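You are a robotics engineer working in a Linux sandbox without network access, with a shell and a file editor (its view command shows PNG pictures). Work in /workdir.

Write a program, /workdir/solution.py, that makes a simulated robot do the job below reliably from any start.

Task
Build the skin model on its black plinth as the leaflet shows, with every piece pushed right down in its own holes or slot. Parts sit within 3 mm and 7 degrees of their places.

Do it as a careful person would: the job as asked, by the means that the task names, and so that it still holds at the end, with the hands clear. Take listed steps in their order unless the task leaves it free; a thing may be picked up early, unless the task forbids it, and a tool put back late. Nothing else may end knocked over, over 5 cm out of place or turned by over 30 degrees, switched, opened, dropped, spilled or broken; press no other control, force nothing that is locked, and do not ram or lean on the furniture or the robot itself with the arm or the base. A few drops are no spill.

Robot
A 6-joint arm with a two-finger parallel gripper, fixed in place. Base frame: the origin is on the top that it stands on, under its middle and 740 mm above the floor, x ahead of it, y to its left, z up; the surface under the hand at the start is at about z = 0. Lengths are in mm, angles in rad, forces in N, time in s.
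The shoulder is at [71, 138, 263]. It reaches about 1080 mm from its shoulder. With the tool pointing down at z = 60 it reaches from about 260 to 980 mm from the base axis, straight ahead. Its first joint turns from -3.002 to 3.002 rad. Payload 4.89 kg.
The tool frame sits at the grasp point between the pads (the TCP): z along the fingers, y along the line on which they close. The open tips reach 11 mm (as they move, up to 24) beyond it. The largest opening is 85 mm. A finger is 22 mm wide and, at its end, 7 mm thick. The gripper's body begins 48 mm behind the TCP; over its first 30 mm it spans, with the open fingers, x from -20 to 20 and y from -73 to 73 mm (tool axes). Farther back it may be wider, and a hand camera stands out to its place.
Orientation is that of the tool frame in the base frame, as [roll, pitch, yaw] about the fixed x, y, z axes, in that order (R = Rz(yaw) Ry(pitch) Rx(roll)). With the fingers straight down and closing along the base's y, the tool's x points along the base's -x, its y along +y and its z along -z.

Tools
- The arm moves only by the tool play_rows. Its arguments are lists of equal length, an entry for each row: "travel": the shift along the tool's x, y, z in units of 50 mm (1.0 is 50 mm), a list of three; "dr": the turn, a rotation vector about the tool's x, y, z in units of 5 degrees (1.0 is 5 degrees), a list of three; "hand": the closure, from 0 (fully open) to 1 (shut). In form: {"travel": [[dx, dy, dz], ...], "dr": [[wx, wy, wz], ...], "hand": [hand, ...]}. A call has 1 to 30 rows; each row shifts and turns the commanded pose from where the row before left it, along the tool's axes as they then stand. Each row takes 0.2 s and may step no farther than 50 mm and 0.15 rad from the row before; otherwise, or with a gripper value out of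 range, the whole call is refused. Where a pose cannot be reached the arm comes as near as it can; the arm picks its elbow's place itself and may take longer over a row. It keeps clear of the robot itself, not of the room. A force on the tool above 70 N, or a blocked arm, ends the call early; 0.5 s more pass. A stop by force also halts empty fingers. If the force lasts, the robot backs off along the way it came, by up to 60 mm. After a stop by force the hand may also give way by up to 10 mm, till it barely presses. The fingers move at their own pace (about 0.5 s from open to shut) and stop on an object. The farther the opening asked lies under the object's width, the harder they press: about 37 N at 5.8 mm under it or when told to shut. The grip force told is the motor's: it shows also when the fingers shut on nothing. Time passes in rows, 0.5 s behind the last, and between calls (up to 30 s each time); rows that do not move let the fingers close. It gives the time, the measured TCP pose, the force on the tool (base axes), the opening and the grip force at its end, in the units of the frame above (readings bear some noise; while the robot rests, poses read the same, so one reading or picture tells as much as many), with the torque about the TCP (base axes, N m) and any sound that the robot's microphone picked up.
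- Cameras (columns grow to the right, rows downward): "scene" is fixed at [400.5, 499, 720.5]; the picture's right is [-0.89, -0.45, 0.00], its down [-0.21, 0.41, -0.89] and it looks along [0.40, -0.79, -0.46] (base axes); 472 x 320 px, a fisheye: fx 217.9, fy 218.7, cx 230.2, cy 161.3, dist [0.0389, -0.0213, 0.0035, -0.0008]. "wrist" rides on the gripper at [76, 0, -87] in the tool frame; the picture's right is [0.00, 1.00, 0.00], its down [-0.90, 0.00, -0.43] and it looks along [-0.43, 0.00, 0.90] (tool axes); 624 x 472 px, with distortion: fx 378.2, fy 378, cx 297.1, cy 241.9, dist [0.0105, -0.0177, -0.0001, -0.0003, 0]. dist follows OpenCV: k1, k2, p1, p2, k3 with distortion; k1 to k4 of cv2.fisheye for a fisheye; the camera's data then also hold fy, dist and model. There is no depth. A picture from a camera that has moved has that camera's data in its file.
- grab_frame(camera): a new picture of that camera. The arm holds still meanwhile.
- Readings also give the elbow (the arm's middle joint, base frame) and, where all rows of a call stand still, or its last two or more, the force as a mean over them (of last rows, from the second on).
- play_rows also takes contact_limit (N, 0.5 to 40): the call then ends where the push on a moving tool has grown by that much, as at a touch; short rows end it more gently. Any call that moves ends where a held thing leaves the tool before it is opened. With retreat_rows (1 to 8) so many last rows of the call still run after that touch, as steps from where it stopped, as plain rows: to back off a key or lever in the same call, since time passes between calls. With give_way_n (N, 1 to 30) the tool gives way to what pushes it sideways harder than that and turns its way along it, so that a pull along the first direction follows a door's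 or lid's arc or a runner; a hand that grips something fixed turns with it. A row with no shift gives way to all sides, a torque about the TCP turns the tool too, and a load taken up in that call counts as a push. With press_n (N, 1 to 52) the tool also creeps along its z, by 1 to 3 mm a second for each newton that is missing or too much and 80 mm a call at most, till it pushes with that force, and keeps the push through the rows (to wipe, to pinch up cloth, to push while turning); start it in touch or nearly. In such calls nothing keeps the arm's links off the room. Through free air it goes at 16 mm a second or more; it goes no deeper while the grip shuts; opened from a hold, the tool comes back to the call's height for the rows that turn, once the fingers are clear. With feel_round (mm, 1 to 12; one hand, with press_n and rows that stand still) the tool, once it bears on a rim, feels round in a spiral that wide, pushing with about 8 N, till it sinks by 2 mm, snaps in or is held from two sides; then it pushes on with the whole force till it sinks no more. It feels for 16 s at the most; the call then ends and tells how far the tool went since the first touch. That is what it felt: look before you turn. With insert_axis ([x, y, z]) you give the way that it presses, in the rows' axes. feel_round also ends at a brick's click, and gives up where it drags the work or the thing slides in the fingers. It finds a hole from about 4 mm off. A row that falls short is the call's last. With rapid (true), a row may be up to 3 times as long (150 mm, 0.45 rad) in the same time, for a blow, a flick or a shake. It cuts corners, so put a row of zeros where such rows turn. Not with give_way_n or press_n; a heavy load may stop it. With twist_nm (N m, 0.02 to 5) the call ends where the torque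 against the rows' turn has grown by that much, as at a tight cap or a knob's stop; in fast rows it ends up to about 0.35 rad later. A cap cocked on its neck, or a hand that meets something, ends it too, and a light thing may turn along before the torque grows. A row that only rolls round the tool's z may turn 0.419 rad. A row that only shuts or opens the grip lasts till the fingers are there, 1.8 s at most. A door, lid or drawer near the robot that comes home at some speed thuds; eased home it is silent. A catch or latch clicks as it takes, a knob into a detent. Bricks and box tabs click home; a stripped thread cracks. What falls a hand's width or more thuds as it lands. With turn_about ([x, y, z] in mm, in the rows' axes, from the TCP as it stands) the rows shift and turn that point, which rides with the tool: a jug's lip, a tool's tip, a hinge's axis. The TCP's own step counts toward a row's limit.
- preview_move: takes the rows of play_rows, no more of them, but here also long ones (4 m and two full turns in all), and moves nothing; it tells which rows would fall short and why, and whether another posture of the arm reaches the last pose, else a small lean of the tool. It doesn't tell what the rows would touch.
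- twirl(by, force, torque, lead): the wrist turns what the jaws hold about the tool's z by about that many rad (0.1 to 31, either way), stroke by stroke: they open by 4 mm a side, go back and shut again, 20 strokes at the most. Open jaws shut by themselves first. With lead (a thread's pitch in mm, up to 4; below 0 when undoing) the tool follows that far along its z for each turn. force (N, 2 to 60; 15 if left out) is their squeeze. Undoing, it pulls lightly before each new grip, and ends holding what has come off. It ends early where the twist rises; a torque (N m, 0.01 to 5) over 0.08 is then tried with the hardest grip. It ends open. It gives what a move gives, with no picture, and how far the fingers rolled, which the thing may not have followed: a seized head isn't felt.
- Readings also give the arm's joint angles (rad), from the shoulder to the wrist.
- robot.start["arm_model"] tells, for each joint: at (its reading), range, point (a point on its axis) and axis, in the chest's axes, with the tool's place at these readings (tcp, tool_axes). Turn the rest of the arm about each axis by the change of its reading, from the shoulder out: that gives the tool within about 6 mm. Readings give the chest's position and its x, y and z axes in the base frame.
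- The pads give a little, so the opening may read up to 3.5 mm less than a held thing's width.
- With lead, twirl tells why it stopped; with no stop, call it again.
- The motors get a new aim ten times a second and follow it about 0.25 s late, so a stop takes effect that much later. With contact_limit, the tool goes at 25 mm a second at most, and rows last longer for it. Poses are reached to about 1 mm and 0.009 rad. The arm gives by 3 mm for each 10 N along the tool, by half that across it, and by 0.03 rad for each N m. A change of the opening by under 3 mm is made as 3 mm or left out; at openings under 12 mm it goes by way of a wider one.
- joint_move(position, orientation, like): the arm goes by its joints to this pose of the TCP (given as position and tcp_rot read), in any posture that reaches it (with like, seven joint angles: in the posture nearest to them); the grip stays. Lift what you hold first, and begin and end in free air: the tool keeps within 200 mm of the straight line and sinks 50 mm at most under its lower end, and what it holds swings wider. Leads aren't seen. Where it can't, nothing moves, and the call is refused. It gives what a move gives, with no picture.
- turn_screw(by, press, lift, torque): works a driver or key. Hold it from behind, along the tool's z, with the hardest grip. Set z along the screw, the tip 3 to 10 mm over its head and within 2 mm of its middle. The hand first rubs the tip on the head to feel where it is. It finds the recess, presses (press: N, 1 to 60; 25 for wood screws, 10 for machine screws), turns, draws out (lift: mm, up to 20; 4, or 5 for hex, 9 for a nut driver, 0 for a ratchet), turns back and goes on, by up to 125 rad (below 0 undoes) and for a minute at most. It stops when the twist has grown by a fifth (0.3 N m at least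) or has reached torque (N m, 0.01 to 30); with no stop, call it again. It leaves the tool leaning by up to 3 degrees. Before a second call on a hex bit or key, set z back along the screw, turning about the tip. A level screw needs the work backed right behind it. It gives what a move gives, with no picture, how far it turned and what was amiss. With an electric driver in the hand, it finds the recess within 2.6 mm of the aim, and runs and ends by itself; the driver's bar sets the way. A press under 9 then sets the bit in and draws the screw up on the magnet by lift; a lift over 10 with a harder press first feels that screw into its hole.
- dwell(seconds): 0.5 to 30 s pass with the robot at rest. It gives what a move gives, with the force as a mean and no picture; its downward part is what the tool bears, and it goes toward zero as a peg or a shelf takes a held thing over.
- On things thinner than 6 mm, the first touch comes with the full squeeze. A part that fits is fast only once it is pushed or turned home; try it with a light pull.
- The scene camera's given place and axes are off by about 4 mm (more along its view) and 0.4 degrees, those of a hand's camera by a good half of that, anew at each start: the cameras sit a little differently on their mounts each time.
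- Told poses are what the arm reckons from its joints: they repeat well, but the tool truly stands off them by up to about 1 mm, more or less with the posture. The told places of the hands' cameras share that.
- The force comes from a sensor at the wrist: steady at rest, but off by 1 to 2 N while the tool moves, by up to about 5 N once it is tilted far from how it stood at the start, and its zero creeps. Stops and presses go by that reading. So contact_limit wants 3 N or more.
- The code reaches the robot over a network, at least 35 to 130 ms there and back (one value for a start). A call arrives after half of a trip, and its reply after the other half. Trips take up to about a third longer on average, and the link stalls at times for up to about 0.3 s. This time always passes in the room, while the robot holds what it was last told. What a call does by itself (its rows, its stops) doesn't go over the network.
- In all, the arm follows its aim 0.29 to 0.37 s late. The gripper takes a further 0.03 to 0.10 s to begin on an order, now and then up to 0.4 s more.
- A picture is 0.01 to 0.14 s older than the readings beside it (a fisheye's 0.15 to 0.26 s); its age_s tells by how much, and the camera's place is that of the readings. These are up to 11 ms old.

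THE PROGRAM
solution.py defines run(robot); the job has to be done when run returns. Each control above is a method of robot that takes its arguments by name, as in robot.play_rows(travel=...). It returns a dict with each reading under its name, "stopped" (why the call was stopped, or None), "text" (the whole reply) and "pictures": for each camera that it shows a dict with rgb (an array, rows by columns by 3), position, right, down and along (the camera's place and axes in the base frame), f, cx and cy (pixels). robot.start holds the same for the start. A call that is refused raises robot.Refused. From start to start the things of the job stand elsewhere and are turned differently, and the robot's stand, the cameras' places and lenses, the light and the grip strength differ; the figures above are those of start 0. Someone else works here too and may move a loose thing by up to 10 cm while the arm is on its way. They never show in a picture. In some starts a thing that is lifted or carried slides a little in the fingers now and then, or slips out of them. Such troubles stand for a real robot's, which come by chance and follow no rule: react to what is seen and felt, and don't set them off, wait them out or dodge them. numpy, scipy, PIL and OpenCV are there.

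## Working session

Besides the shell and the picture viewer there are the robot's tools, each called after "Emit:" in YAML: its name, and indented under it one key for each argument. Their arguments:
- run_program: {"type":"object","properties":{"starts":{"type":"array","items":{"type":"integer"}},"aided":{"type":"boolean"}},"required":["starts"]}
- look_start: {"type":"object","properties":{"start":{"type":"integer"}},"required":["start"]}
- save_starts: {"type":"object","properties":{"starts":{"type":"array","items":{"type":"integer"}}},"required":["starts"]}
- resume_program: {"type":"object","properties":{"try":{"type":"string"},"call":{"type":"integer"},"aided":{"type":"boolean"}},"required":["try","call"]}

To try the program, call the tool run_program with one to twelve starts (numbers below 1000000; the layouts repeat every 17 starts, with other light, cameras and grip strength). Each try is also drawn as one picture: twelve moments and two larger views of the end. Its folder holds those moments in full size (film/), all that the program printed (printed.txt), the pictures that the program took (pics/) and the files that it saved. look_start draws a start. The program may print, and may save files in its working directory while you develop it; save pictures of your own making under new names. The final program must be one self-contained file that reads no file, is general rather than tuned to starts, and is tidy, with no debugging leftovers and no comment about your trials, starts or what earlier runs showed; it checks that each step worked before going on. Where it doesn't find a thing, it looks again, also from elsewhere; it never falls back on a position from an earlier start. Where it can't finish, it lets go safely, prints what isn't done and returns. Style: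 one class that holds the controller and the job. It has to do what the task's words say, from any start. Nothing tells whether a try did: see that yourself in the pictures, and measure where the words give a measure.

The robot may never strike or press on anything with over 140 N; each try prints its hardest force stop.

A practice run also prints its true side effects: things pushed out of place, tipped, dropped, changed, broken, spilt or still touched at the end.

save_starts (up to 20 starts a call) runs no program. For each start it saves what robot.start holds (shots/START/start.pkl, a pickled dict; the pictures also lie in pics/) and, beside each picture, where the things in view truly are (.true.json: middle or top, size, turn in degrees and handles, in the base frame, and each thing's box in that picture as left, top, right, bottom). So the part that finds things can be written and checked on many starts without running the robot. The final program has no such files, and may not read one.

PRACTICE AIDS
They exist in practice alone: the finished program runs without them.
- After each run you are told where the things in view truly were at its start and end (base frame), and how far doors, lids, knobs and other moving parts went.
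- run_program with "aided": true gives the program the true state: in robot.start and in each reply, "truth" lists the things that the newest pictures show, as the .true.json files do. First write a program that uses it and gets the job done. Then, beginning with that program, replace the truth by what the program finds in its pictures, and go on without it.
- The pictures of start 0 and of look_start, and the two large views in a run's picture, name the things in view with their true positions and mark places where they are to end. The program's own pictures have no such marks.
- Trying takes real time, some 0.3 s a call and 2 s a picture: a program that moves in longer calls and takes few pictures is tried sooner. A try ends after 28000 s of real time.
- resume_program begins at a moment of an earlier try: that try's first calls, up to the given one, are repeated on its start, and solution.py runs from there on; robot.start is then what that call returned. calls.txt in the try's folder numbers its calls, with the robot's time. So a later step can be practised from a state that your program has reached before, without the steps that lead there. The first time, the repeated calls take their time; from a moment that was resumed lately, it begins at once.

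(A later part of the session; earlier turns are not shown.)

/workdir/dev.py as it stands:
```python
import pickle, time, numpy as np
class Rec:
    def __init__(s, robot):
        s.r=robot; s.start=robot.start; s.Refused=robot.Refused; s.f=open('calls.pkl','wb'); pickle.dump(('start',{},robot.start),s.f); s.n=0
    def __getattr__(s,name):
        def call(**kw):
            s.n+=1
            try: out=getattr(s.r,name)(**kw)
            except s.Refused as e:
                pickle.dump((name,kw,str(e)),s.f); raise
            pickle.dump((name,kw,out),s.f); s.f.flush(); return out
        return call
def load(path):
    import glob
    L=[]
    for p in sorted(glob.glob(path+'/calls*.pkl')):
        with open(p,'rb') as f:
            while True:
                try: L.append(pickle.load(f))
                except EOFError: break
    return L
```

```bash
cd /workdir && sed -n 340,680p src/f_job.py; cat trailer.py
```

```text
            if count >= 3 and all([name in self.poses or self.search(name, self.views, centre, 700) for name in FIXTURES]):
                return
        raise RuntimeError("the plinth, the trays and the leaflet are not all in sight")

    def calibrate(self, views, names):
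        """Learns how the camera sits on the hand from pictures of the same things from several sides."""
        trust = 1 / np.r_[[2.5] * 3, [0.005] * 3]
        for reach in (8, 6, 4, 3, 2, 2, 2):
            blocks = [np.c_[np.diag(trust), np.zeros((6, 6 * len(names)))]]
            values = [-trust * np.r_[self.mount[:3, 3], twist(np.eye(4), self.mount)]]
            for number, name in enumerate(names):
                form, frame = self.shapes[name], self.poses[name]
                rows, wanted = prior_equations(form, frame, level(frame), (9, 9, 3, 0.1, 0.1, 5), np.eye(3))
                equations = [(rows, np.zeros((6, 6)), wanted)]
                equations += [edge_equations(view, form, frame, self.solids(name), reach)[:3] for view in views]
                for by_shape, by_camera, wanted in equations:
                    blocks.append(np.c_[by_camera, np.kron(np.eye(len(names))[number], by_shape)])
                    values.append(wanted)
            steps = np.linalg.lstsq(np.vstack(blocks), np.concatenate(values), rcond=None)[0].reshape(-1, 6)
            self.mount = self.mount @ stepped(np.eye(4), steps[0, :3], steps[0, 3:], np.zeros(3))
            for name, step in zip(names, steps[1:]):
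                self.poses[name] = stepped(self.poses[name], step[:3], step[3:], self.middle(name))
            for view in self.views:
                view.camera = view.told @ self.mount
        for view in self.views:
            view.maps.clear()
        for name in FIXTURES:
            self.poses[name] = self.refit(name, self.poses[name], self.best_views(name, 5), 4.0).pose

    def study_layers(self, count):
        views = self.look(carry(self.poses["layer tray"], border(30, 160, 160)), 280, 25, count, LAYERS)
        for name in LAYERS:
            if name not in self.poses:
                self.search(name, views, self.middle("layer tray"), 220)
        self.calibrate(self.views, ["plinth"] + [name for name in LAYERS if name in self.poses])

    def study_small_pieces(self):
        tray = self.poses["parts tray"]
        views = self.look(carry(tray, border(20, 200, 200)), 400, 25, 4, ["parts tray"])
        self.confirm("parts tray", views)
        for name in SMALL[::-1]:
            self.search(name, views, self.middle("parts tray"), 300)

    # ------------------------------------------------------------ handling

    def widest_gap(self, tool, width, room):
        """The widest opening round a thing from which the fingers can close without meeting its neighbours."""
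        gap = width + PLAY
        for wider in width + np.array([9, 12, 16]):
            if margins(tool[None], changed(room, gap=wider, load=NO_LOAD)).min() < 2.5:
                break
            gap = wider
        return gap

    def grasp(self, name, plan):
        """Closes the fingers on a thing with the planned grasp."""
        tool = self.poses[name] @ plan.pick
        self.set_gap(self.widest_gap(tool, plan.width, self.room(name)))
        self.travel(moved(tool, 45 * Z))
        if not self.confirm(name, [self.snap()]):
            raise RuntimeError(f"the {name} is no longer where it was")
        tool = self.poses[name] @ plan.pick
        self.settle(moved(tool, 30 * Z))
        opening, pull = self.gap, self.weigh() + DENSITY * self.shapes[name].size.prod()
        blocked = self.lower(tool[2, 3]) > 2.0
        if not blocked:
            self.set_gap(0)
        if blocked or not 0.75 * plan.width - 2 < self.gap < plan.width + 1.5:
            self.set_gap(opening)
            self.rise(45)
            raise RuntimeError(f"the fingers missed the {name}")
        source = self.poses.pop(name)
        miss = inverse(self.tool) @ source @ plan.pick
        miss = pose(miss[:3, 3] * (1, 0, 1), turn(Y, np.degrees(twist(np.eye(4), miss)[1])))
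        self.held = Record(name=name, pose=miss @ inverse(plan.pick), spin=plan.place @ inverse(plan.pick),
                           gap=self.gap, width=plan.width, pull=pull)

    def lift(self):
        """Raises the held piece till it is free of what it stood on or in. If that hangs on, it is rocked loose."""
        name, start, room, heights = self.held.name, self.aim, self.room(), np.arange(12, 93, 4)
        gaps = [clearance(carry(moved(start, height * Z), room.load), 0, room.solids, 10.0).min() for height in heights]
        for angle in (0, 7, -7, 14, -14):
            rocked = stepped(start, 0, np.radians(angle) * start[:3, 1], (start @ self.held.pose)[:3, 3])
            if angle:
                self.move([[rocked]], 7.0, contact_limit=10)
            for height in (7, heights[np.argmax(gaps)]):
                self.move([[moved(rocked, height * Z)]], 12.0)
                if self.weigh() > self.held.pull + 1.3:
                    break
            else:
                return
            self.move([[start]], 7.0)
        self.release()
        raise RuntimeError(f"the {name} is caught on something")

    def tool_for(self, frame):
        """The tool pose that has the held piece at this pose."""
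        return frame @ self.held.spin @ inverse(self.held.pose)

    def check_hold(self, view, doubt):
        """Sees whether the piece has sunk or swivelled between the pads; in doubt, weaker signs of that will do."""
        form, frame, across = self.shapes[self.held.name], view.tool @ self.held.pose, view.tool[:3, 1]
        points = carry(self.held.pose, form.points)
        pinched = (np.abs(points[:, 0]) < 14) & (points[:, 2] < tip_reach(self.gap))
        gripped = changed(form, middle=form.points[pinched].mean(0)) if pinched.any() else form
        up = unit(Z - across * across[2])
        view.load, axes = [], np.c_[np.cross(across, up), across, up]
        kept = fit(gripped, frame, [view], [], (0.5, 0.3, 0.5, 0.2, 0.4, 0.2), (5, 3, 2, 2), axes)
        starts = [stepped(frame, -sink * up, np.radians(swivel) * across, carry(frame, gripped.middle))
                  for sink, swivel in product((0, 5), (0, 40, -40, 80, -80) if form.kind == "vessel" else (0,))]
        slid = max((fit(gripped, start, [view], [], (0.6, 0.3, 5, 0.2, 5, 0.2), (16, 10, 6, 4, 3, 2, 2), axes)
                    for start in starts), key=evidence)
        if slid.match > max(kept.match + (0.15 if doubt else 0.28), 0.65):
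            self.held.pose = inverse(view.tool) @ slid.pose
        view.load = solids_at(form, view.tool @ self.held.pose)

    def release(self):
        name, frame = self.held.name, self.tool @ self.held.pose
        self.set_gap(self.widest_gap(self.tool, self.held.width, self.room()))
        self.held, self.poses[name], self.since[name] = None, frame, len(self.views)
        self.rise(45)

    def set_down(self, frame):
        """Lays the held piece down at a pose."""
        self.travel(moved(self.tool_for(frame), 25 * Z))
        self.check_hold(self.snap(), False)
        self.settle(moved(self.tool_for(frame), 10 * Z))
        self.lower(self.tool_for(frame)[2, 3] - 3, 3.5)
        self.release()

    def stow(self):
        """Lays the held piece in the layer tray, in whichever way its grasp allows."""
        room = changed(self.room(), gap=self.held.width + PLAY, load=NO_LOAD)
        places = [moved(place, drop * Z) for drop in (0, 6) for place in self.resting_places(self.held.name, 0)]
        costs = [end_costs(self.tool_for(place)[None], (0, 30), room)[0] for place in places]
        if not np.isfinite(min(costs, default=np.inf)):
            raise RuntimeError(f"there is no place to lay the {self.held.name}")
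        self.set_down(places[np.argmin(costs)])

    def line_up(self, doubt):
        """Hovers over the held piece's seat and sees where both are now. Gives the tool's pose at the seat."""
        name = self.held.name
        for again in (False, True):
            self.travel(moved(self.tool_for(self.seat(name)), (self.shapes[name].entry + 14) * Z))
            view = self.snap()
            self.check_hold(view, doubt)
            if self.confirm(SEATS[name][0], [view]) or again:
                return self.tool_for(self.seat(name))
            self.locate("plinth")

    def insert(self, drop):
        """Brings the held piece into its holes, pushes it down to within a drop of its seat and lets go."""
        name = self.held.name
        entry = self.shapes[name].entry - drop
        for count in range(3):
            goal = moved(self.line_up(count > 0), drop * Z)
            self.settle(moved(goal, (entry + 5) * Z))
            self.held.pull = self.weigh()
            touched = self.lower(goal[2, 3] - 2, 14.0 if name in LAYERS else 6.0) - 2
            if touched > 4:
                self.press(12, feel_round=4)
            left = self.tool[2, 3] - goal[2, 3]
            if left < max(entry / 2, touched - 0.6 * entry):
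                self.press(8 if drop else 20)
                self.release()
                if name in LAYERS:
                    dragged = level(self.poses[name] @ pose(-np.array(SEATS[name][1])))
                    self.set_pose("plinth", moved(dragged, (self.poses["plinth"] - dragged)[2, 3] * Z))
                return
            self.lift()
        raise RuntimeError(f"the {name} does not go into its place")

    def drag(self, name):
        """Pulls a piece that the fingers cannot get round into the open, with the shut tips on its top."""
        tool, shift = plan_drag(carry(self.poses[name], self.shapes[name].points), self.room(name))
        if tool is None:
            raise RuntimeError(f"the {name} cannot be reached where it lies")
        self.set_gap(0)
        self.travel(moved(tool, 20 * Z))
        self.lower(tool[2, 3] - 8, 3.5)
        self.press(6, shift)
        self.poses[name], self.since[name] = moved(self.poses[name], shift), len(self.views)
        self.rise(40)
        self.set_gap(OPEN)

    def resting_places(self, name, *more_tilts):
        """Roomy poses in the layer tray, one for each way round, in which a piece may be laid down."""
        form, tray = self.shapes[name], self.poses["layer tray"]
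        others = self.solids(name, "layer tray") + solids_at(self.shapes["layer tray"], tray)[1:]
        places = []
        for tilt, yaw in product(sorted({*RESTS[form.kind], *more_tilts} - {180}), range(0, 360, 45)):
            axes = turn(Z, yaw) @ turn(Y if form.kind in ("vessel", "layer") else X, tilt)
            foot = -axes @ form.middle * (1, 1, 0) + (4 - (form.points @ axes.T)[:, 2].min()) * Z
            frames = tray @ np.array([pose(foot + point, axes) for point in patch(0, 0, 0, 120, 160, 5, 3)])
            gaps = clearance(carry(frames, form.points), 0, others, 80.0).min(1)
            if gaps.max() > 5:
                places.append(frames[gaps.argmax()])
        return places

    def plan_move(self, name):
        """A grasp that takes a piece to its seat or else to the resting place, also given, that helps the most."""
        plan = partial(plan_delivery, self.shapes[name], self.grasps[name], room=self.room(name))
        best, rest, least = plan(self.poses[name], self.seat(name)), None, np.inf
        for place in [] if best else self.resting_places(name):
            first = plan(self.poses[name], place, limit=least - 3)
            if first:
                second = plan(place, self.seat(name), limit=least - first.cost)
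                cost = first.cost + (second.cost if second else 50)
                if cost < least:
                    best, rest, least = first, place, cost
        return best, rest

    def slide_leaflet(self, target):
        """Takes the leaflet by its top edge and slides it along the table, till it is seen at the target."""
        for _ in range(3):
            self.locate("leaflet")
            source = self.poses["leaflet"]
            shift = (target - source)[:3, 3] * (1, 1, 0)
            if np.linalg.norm(shift) < 8:
                return
            plan = plan_transfer(self.shapes["leaflet"], self.grasps["leaflet"], source, target, self.room("leaflet"))
            if plan is None:
                raise RuntimeError("the leaflet cannot be grasped")
            tool = source @ plan.pick
            self.set_gap(40)
            self.travel(tool @ pose(-50 * Z))
            if self.move([[tool]], 5.0, contact_limit=5):
                self.set_gap(0)
                self.move([[moved(self.aim, shift)]], 5.0, contact_limit=8)
                self.set_gap(40)
                self.poses["leaflet"], self.since["leaflet"] = self.tool @ inverse(plan.pick), len(self.views)
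            self.move([[self.aim @ pose(-50 * Z)]], 15.0)

    def leaflet_aside(self):
        """Where the leaflet should stand to let the shoulder pass, or None if it does so already."""
        frame, form = self.poses["leaflet"], self.shapes["leaflet"]
        if self.span(frame) == (-np.pi, np.pi):
            return None
        others = STAND + self.solids("leaflet")
        wanted = min(clearance(carry(frame, form.points), 0, others).min() - 1, 15)
        for size, yaw in product(range(10, 170, 10), (0, 180, 15, 165, -15, -165, 30, 150)):
            shift = frame[:3, :3] @ turn(Z, yaw) @ X
            way = np.array([moved(frame, shift * part) for part in np.linspace(0, size + 8, 8)])
            if (self.span(moved(frame, shift * size)) == (-np.pi, np.pi)
                    and clearance(carry(way, form.points), 0, others).min() > wanted):
                return way[-1]
        return None

    # ------------------------------------------------------------ building

    def attempt(self, step, *arguments):
        """Does a step. Gives whether it went through; a piece still in the hand afterwards is laid aside."""
        try:
            step(*arguments)
            return True
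        except (RuntimeError, self.robot.Refused) as trouble:
            print(f"Trouble: {trouble}.")
        if self.held and step != self.stow:
            self.attempt(self.stow)
        return False

    def advance(self, name):
        """Looks at a piece. Notes it as built if it is in its seat, and otherwise brings it nearer to that."""
        views = self.locate(name)
        if np.linalg.norm(self.poses[name][:3, 3] - self.seat(name)[:3, 3]) < 20:
            if not self.confirm(SEATS[name][0], views):
                self.locate("plinth")
        height = self.height_over_seat(name)
        if height < 2.5:
            self.built.append(name)
            return
        plan, rest = self.plan_move(name)
        if plan is None:
            self.drag(name)
            return
        self.grasp(name, plan)
        if height < self.shapes[name].entry - 4:
            self.press(40)
            self.release()
            return
        self.lift()
        if rest is None:
            self.insert(plan.drop)
        else:
            self.set_down(moved(rest, plan.drop * Z))

    def inspect(self):
        """Looks the model over; a piece that is not seen in its seat no longer counts as built."""
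        views = self.look(carry(self.poses["plinth"], patch(0, 0, 70, 240, 90, 2, 4)), 300, 35, 3, ["plinth"] + self.built)
        self.confirm("plinth", views, 4.0)
        self.built = [name for name in self.built if self.confirm(name, views) and self.height_over_seat(name) < 2.5]

    def assemble(self):
        for _ in range(2):
            for name in SEATS:
                for _ in range(10):
                    if name not in self.built and not self.held:
                        self.attempt(self.advance, name)
                if name not in self.built:
                    raise RuntimeError(f"the {name} could not be put in")
            self.inspect()

    def work(self):
        self.survey()
        self.study_layers(4)
        self.study_small_pieces()
        aside = self.leaflet_aside()
        if aside is not None:
            self.leaflet_home = self.poses["leaflet"]
            self.attempt(self.slide_leaflet, aside)
        self.study_layers(3)
        self.locate("plinth")
        self.assemble()

    def build(self):
        """Does the whole job, leaves the table in order and tells what is not done."""
        try:
            self.attempt(self.work)
        except LookupError as trouble:
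            print(f"Giving up: {trouble}.")
        if self.held:
            self.attempt(self.lower, 0.0, 3.5)
            self.attempt(self.release)
        if self.leaflet_home is not None:
            self.attempt(self.slide_leaflet, self.leaflet_home)
        self.attempt(self.park)
        missing = [name for name in SEATS if name not in self.built]
        print(f"Not done: {', '.join(missing)}." if missing else "The skin model is built.")

    def park(self):
        self.set_gap(OPEN)
        self.look(self.middle("plinth")[None], 400, 25, 1, ["plinth"] + self.built)


def run(robot):
    SkinModelBuilder(robot).build()


# ======== DEV
import pickle as _pk, time as _tm, traceback as _tb
np.set_printoptions(suppress=True,linewidth=200,precision=2)
_TT={}; _LOG=None; _T0=_tm.time(); _B=SkinModelBuilder; _R=[None]; _N0=[0]; _ST={}; _HOOK=[None]
def _log(*a):
    print(f"[{getattr(_R[0],'n',0)}]",*a,file=_LOG,flush=True)
def _d(T,form=None):
    p=T[:3,3] if form is None else carry(T,form.middle)
    return f"{np.round(p,1)} yaw {heading(T):.1f} tilt {angle_between(T[:3,2],Z):.1f}"
def _e(A,B):
    D=inverse(A)@B; return f"d{np.round(D[:3,3],2)} r{np.round(np.degrees(twist(np.eye(4),D)),2)}"
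class _Rec:
    def __init__(s, robot):
        s.r=robot; s.start=robot.start; s.Refused=robot.Refused; s.k=0; s.f=open('calls00.pkl','wb'); _pk.dump(('start',{},robot.start),s.f); s.n=_N0[0]; s.last=robot.start; s.truth=None
    def __getattr__(s,name):
        def call(**kw):
            s.n+=1; t=_tm.time()
            if s.f.tell()>25e6: s.k+=1; s.f=open(f'calls{s.k:02d}.pkl','wb')
            try: out=getattr(s.r,name)(**kw)
            except s.Refused as e:
                _pk.dump((name,kw,str(e)),s.f); raise
            _pk.dump((name,kw,out),s.f); s.f.flush(); _TT[name]=_TT.get(name,0)+_tm.time()-t
            if name=='grab_frame': s.truth=out.get('truth')
            if name=='play_rows':
                prev=s.last; s.last=out
                if 'short' in out['text'] or 'near as' in out['text']: _log('   TEXT',[l[:200] for l in out['text'].split('\n') if 'short' in l or 'near as' in l])
                if out['stopped'] or 'press_n' in kw: _log('   rows',{k:v for k,v in kw.items() if k not in('travel','dr','hand','insert_axis')},'z',out['position'][2],'F',out['contact_force'],'gap',out['finger_gap'],'|',(out['stopped'] or '')[11:50],np.round(np.array(out['position'])-prev['position'],1))
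            return out
        return call
def _wrap(name,fmt):
    f=getattr(_B,name,None)
    if f is None: return
    def g(self,*a,**k):
        before=dict(self.poses); held=self.held and Record(**vars(self.held)); t=_tm.time()
        out=f(self,*a,**k)
        try:
            m=fmt(self,a,out,before,held)
            if m is not None: _log(name,m,f'({_tm.time()-t:.0f}s)' if _tm.time()-t>3 else '')
        except Exception as e: _log(name,'fmt',repr(e))
        return out
    setattr(_B,name,g)
_fit=fit; _last=[]
def fit(*a,**k):
    r=_fit(*a,**k); _last.append(r); del _last[:-12]; return r
def _m(k=1): return ' '.join(f"m{np.round(r.matches,2)} n{np.array(r.counts,int)}" for r in _last[-k:])
_wrap('search',lambda s,a,o,b,h:f"{a[0]} {o} {_d(s.poses[a[0]],s.shapes[a[0]]) if o else ''} best {max([r.match for r in _last[-6:]],default=0):.2f}")
_wrap('calibrate',lambda s,a,o,b,h:_e(np.eye(4),s.mount))
_wrap('confirm',lambda s,a,o,b,h:f"{a[0]} {o} v{len(s.views)-1} {_d(s.poses[a[0]],s.shapes[a[0]])} {_e(b[a[0]],s.poses[a[0]])} {_m()}")
_wrap('check_hold',lambda s,a,o,b,h:f"{h.name} {_te(h.name,s.shapes[h.name],s.tool@h.pose)} -> {_te(h.name,s.shapes[h.name],s.tool@s.held.pose)} v{len(s.views)-1} gap {s.gap} k {_last[-11 if s.shapes[h.name].kind=='vessel' else -3].match:.2f} s {max(r.match for r in _last[-2:]):.2f}")
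_wrap('settle',lambda s,a,o,b,h:f"{np.round(s.tool[:3,3]-a[0][:3,3],2)} {np.round(np.degrees(twist(a[0],s.tool)),2)}")
_wrap('weigh',lambda s,a,o,b,h:f"{o:.2f} over {o-h.pull:.2f}" if h else None)
_wrap('read_print',lambda s,a,o,b,h:_e(b[a[0]],s.poses[a[0]]))
_wrap('lower',lambda s,a,o,b,h:f"left {o:.1f} F {s.force}")
_wrap('grasp',lambda s,a,o,b,h:f"{a[0]} gap {s.gap} lean {angle_between(s.tool[:3,2],-Z):.0f} cost {a[1].cost:.1f} tool {_d(a[1].pick)}")
_wrap('release',lambda s,a,o,b,h:f"{h.name} {_e(s.seat(h.name)@h.spin,s.poses[h.name])}")
def _tr(name,near):
    ts=[t for t in (_R[0].truth or []) if name.split()[-1] in t['name'] and (name.split()[-1] in('hair','ending','mole','vein','artery') or name.split()[0]==[w for w in t['name'].split() if w!='model'][0])]
    return min(ts,key=lambda t:np.linalg.norm(t['centre']-near)) if ts else None
def _te(name,form,T):
    m=carry(T,form.middle); t=_tr(name,m)
    return '' if t is None else f"ERR {np.round(m-t['centre'],1)} tilt {angle_between(T[:3,2],Z):.0f}/{t['tilt']}"
_wrap('height_over_seat',lambda s,a,o,b,h:f"{a[0]} {o:.1f} v{len(s.views)-1} mid {np.round(carry(inverse(s.seat(a[0]))@s.poses[a[0]],s.shapes[a[0]].middle)-s.shapes[a[0]].middle,1)} {_te(a[0],s.shapes[a[0]],s.poses[a[0]])} t={_R[0].last['time_s']} real {_tm.time()-_T0:.0f}")
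_wrap('leaflet_aside',lambda s,a,o,b,h:f"span {np.round(s.span(s.poses['leaflet']),2)} {None if o is None else _e(s.poses['leaflet'],o)}")
def print(*a,_p=print,**k):
    if 'file' not in k: _log('PRINT',*a)
    if 'file' in k or 'Trouble' not in a[0]: _p(*a,**k)
_att=_B.attempt
def _attempt(self,step,*a):
    if not self.held:
        _ST[_R[0].n]=dict(step=step.__name__+' '+' '.join(x for x in a if isinstance(x,str)),poses=dict(self.poses),mount=self.mount,built=list(self.built),lost=dict(self.lost),closure=self.closure,leaflet_home=self.leaflet_home); _pk.dump(_ST,open('states.pkl','wb'))
    return _att(self,step,*a)
_B.attempt=_attempt
def run(robot):
    global _LOG
    _LOG=open('dev.txt','w'); _R[0]=_Rec(robot); b=_B(_R[0])
    try: (_HOOK[0] or _B.build)(b)
    except Exception: _log(_tb.format_exc()); print(_tb.format_exc()[-400:])
    _log('END real',round(_tm.time()-_T0),'cpu',round(_tm.process_time()),{k:round(v) for k,v in _TT.items()},'robot',_R[0].last['time_s'],_tm.strftime('%H:%M:%S'))
    import resource; _log('RSS',resource.getrusage(0).ru_maxrss//1000)
    _pk.dump(dict(poses=b.poses,mount=b.mount,built=b.built),open('state.pkl','wb'))
    return b
```

View /workdir/start0/pics/000_scene.png

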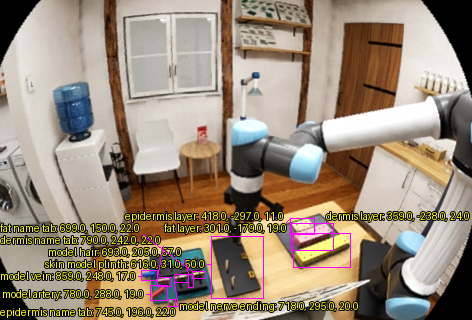

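```bash
cd /workdir && cat off.py && cat mkres.py && cat mkhook.py && cat lg.sh && ls runs | tail -30 && ls runs/019_start22 | head -30 && du -sh runs && df -h /workdir | tail -1
```

```text
from skin import *
import pickle,time
from PIL import Image
np.set_printoptions(suppress=True,linewidth=200,precision=2)
def tool_of(l): return pose(l['position'],Rotation.from_euler('xyz',l['tcp_rot']).as_matrix())
def views_of(run,mount=np.eye(4)):
    log=pickle.load(open(f'/workdir/runs/{run}/log.pkl','rb'))
    return [make_view(l['pic'],tool_of(l['last']),l['last']['finger_gap'],mount) for l in log],log
def draw(view,items,scale=2,crop=None,size=110,blockers=()):
    im=cv2.resize((255*rgb_of(view)**0.75).astype(np.uint8),None,fx=scale,fy=scale,interpolation=cv2.INTER_CUBIC)
    e=cv2.resize(open_map(view),None,fx=scale,fy=scale); im[(e>.2)&(e<.8)]=(0,120,255)
    for form,T in items:
        P,n,k=edge_points(view,form,T,list(blockers))
        if len(P)<1: continue
        uv=project(view,P); off,ok=edge_offsets(view,form,uv,n,k,2)
        for u,o,g in zip(uv,off,ok): cv2.circle(im,tuple(np.round((u+.5)*scale-.5).astype(int).tolist()),1,(255,255,255) if g and abs(o)<1.4 else (255,0,255),-1)
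    if crop is not None:
        c=(project(view,np.array(crop,float))*scale).astype(int); s=size*scale//2
        im=np.pad(im,((2*s,2*s),(2*s,2*s),(0,0))); c=np.clip(c,-s,[624*scale+s,472*scale+s])+2*s; im=im[c[1]-s:c[1]+s,c[0]-s:c[0]+s]
    return im[::-1,::-1]
def sheet(L,cols,name='/workdir/v/a.png'):
    L=list(L)
    while len(L)%cols: L.append(L[0]*0)
    Image.fromarray(np.vstack([np.hstack(L[i:i+cols]) for i in range(0,len(L),cols)])).save(name)
def desc(form,T): return f"{np.round(carry(T,form.middle),1)} yaw {heading(T):.1f} tilt {angle_between(T[:3,2],Z):.1f}"
import json
def truth_of(s):
    out=[]
    for c in ('scene','wrist'):
        T=json.load(open(f'/workdir/shots/{s}/pics/000_{c}.true.json'))
        T=T if isinstance(T,list) else T['things']
        out+=[t for t in T if not any(o['name']==t['name'] and np.allclose(o['centre'],t['centre'],atol=3) for o in out)]
    return out
import dev
def run_views(run):
    L=dev.load('/workdir/runs/'+run); st=pickle.load(open(f'/workdir/runs/{run}/state.pkl','rb')); V=[]; last=L[0][2]
    for i,(n,kw,o) in enumerate(L):
        if n=='grab_frame':
            if kw['camera']=='wrist':
                v=make_view(o['pictures']['wrist'],tool_of(last),last['finger_gap'],st['mount']); v.call=i; v.truth=o.get('truth'); V.append(v)
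        elif isinstance(o,dict) and 'position' in o: last=o
    return V,st,L
TN={'skin model plinth':'plinth','skin model leaflet':'leaflet','model artery':'artery','model vein':'vein','model mole':'mole','model oil gland':'oil gland','model sweat gland':'sweat gland','model nerve ending':'nerve ending','epidermis name tab':'epidermis tab','dermis name tab':'dermis tab','fat name tab':'fat tab'}
def latest_truth(L,upto=None):
    T={}
    for n,kw,o in L[:upto]:
        if isinstance(o,dict) and o.get('truth') and n in('start','grab_frame'):
            hairs=[t for t in o['truth'] if t['name']=='model hair']
            for t in o['truth']:
                if t['name']!='model hair': T[TN.get(t['name'],t['name'])]=t
            if len(hairs)==3 or 'hairs' not in T: T['hairs']=hairs
    return T
def builder(run,upto=None):
    V,st,L=run_views(run)
    class R: start=L[0][2]
    b=SkinModelBuilder(R); b.views=[v for v in V if upto is None or v.call<=upto]; b.mount=st['mount']; b.poses=st['poses']; b.since={n:0 for n in b.poses}; b.built=st['built']
    return b,L
def stater(run,start=None):
    st=pickle.load(open(f'/workdir/runs/{run}/state.pkl','rb')); s=int(run.split('start')[1])%17
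    class R: start=pickle.load(open(f'/workdir/shots/{s}/start.pkl','rb')); Refused=KeyError
    b=SkinModelBuilder(R); b.mount=st['mount']; b.poses=st['poses']; b.since={n:0 for n in b.poses}; b.built=st['built']
    return b
def plan_png(b,centre,size=260,extra=(),path='/workdir/v/a.png',px=640):
    im=np.full((px,px,3),255,np.uint8); k=px/size
    S=[(s,(0,0,0)) for s in b.solids()]+[(s,(255,0,0)) for s in extra]
    for s,c in S:
        P=skin(s,6)[:,:2]-centre[:2]; uv=np.c_[px/2-P[:,1]*k,px/2-P[:,0]*k].astype(np.int32)
        cv2.polylines(im,[cv2.convexHull(uv)],True,c,1)
    for n in b.poses:
        p=b.middle(n)[:2]-centre[:2]; cv2.putText(im,n[:8],(int(px/2-p[1]*k),int(px/2-p[0]*k)),0,.4,(0,0,255))
    if path: Image.fromarray(im).save(path)
    return im
def crop(v,p,mm,px=300,gam=.75):
    p=np.array(p,float); c=project(v,p); k=v.focal[0]/((p-v.camera[:3,3])@v.camera[:3,2]); s=px/(mm*k)
    up=project(v,p+5*Z)-c; a=np.degrees(np.arctan2(up[0],-up[1]))
    M=cv2.getRotationMatrix2D(tuple(c.tolist()),a,s); M[:,2]+=px/2-c
    return cv2.warpAffine((255*rgb_of(v)**gam).astype(np.uint8),M,(px,px),flags=cv2.INTER_CUBIC),M
def rgb_of(v): return smooth(v)
def overlay(v,p,mm,form,T,blockers=(),px=300):
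    im,M=crop(v,p,mm,px); P,n,k=edge_points(v,form,T,list(blockers))
    if len(P):
        uv=project(v,P); off,ok=edge_offsets(v,form,uv,n,k,2)
        for u,o,g in zip(uv,off,ok): cv2.circle(im,tuple(np.round(M@np.r_[u,1]).astype(int).tolist()),1,(255,255,255) if g and abs(o)<1.4 else (255,0,255),-1)
    return im
def frames(run):
    """(call, view, state) for each picture, with the state at the last attempt before it"""
    L=dev.load('/workdir/runs/'+run); st=pickle.load(open(f'/workdir/runs/{run}/states.pkl','rb')); last=L[0][2]; out=[]
    mount=st[max(st)]['mount']
    for i,(n,kw,o) in enumerate(L):
        if n=='grab_frame':
            v=make_view(o['pictures']['wrist'],tool_of(last),last['finger_gap'],mount); v.call=i; v.truth=o.get('truth'); v.number=len(out); out.append(v)
        elif isinstance(o,dict) and 'position' in o: last=o
    return out,st,L[0][2]
def restore(st,call,start):
    class R: Refused=KeyError
    R.start=start; b=SkinModelBuilder(R); s=dict(st[max(c for c in st if c<=call)]); s.pop('step'); vars(b).update(s); b.poses=dict(b.poses); b.since=dict.fromkeys(b.poses,0); return b
# mkres.py run call|final codefile [n0] : solution.py that restores the builder's state and runs the code (b)
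import sys,pickle,os,base64,numpy as np
run,call,code=sys.argv[1:4]
os.system('sh mkdev.sh >/dev/null')
st=pickle.load(open(f'runs/{run}/state.pkl','rb')) if call=='final' else pickle.load(open(f'runs/{run}/states.pkl','rb'))[int(call)]
print(st.pop('step',''))
body=''.join('    '+l for l in open(code))
open('solution.py','a').write(f'''
import base64 as _b64
_N0[0]={sys.argv[4] if len(sys.argv)>4 else call}
def _hook(b):
    vars(b).update(_pk.loads(_b64.b64decode({base64.b64encode(pickle.dumps(st))!r}))); b.since=dict.fromkeys(b.poses,0)
{body}
_HOOK[0]=_hook
''')
import os,sys
os.system('cd /workdir; sh mkdev.sh')
body=''.join('    '+l for l in open(sys.argv[1]))
open('/workdir/solution.py','a').write(f'\ndef _hook(b):\n{body}\n_HOOK[0]=_hook\n')
# lg.sh run from to
awk -v a=$2 -v b=$3 '{n=substr($1,2)+0} n>=a && n<=b' runs/$1/dev.txt | sed -E 's/foot\(tool\).*m\[([0-9.]+)\] n\[[ 0-9]+\] m\[([0-9.]+)\] n\[[ 0-9]+\]/ k\1 s\2/; s/ +/ /g; s/the force on the tool//; s/ t=[0-9.]+ real.*//' | cut -c1-${4:-175}
013_start1
013_start10
013_start2
013_start3
013_start4
013_start5
013_start7
013_start9
014_start1
015_start1
016_start1
017_start2
018_start1
018_start11
018_start12
018_start13
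018_start14
018_start15
018_start16
018_start4
018_start6
018_start8
019_start17
019_start19
019_start20
019_start22
019_start24
019_start26
019_start27
calls.txt
calls00.pkl
calls01.pkl
calls02.pkl
calls03.pkl
calls04.pkl
dev.txt
film
film.png
pics
printed.txt
solution.py
state.pkl
states.pkl
3.1G	runs
/dev/vda        252G  5.3G   76G   7% /
```

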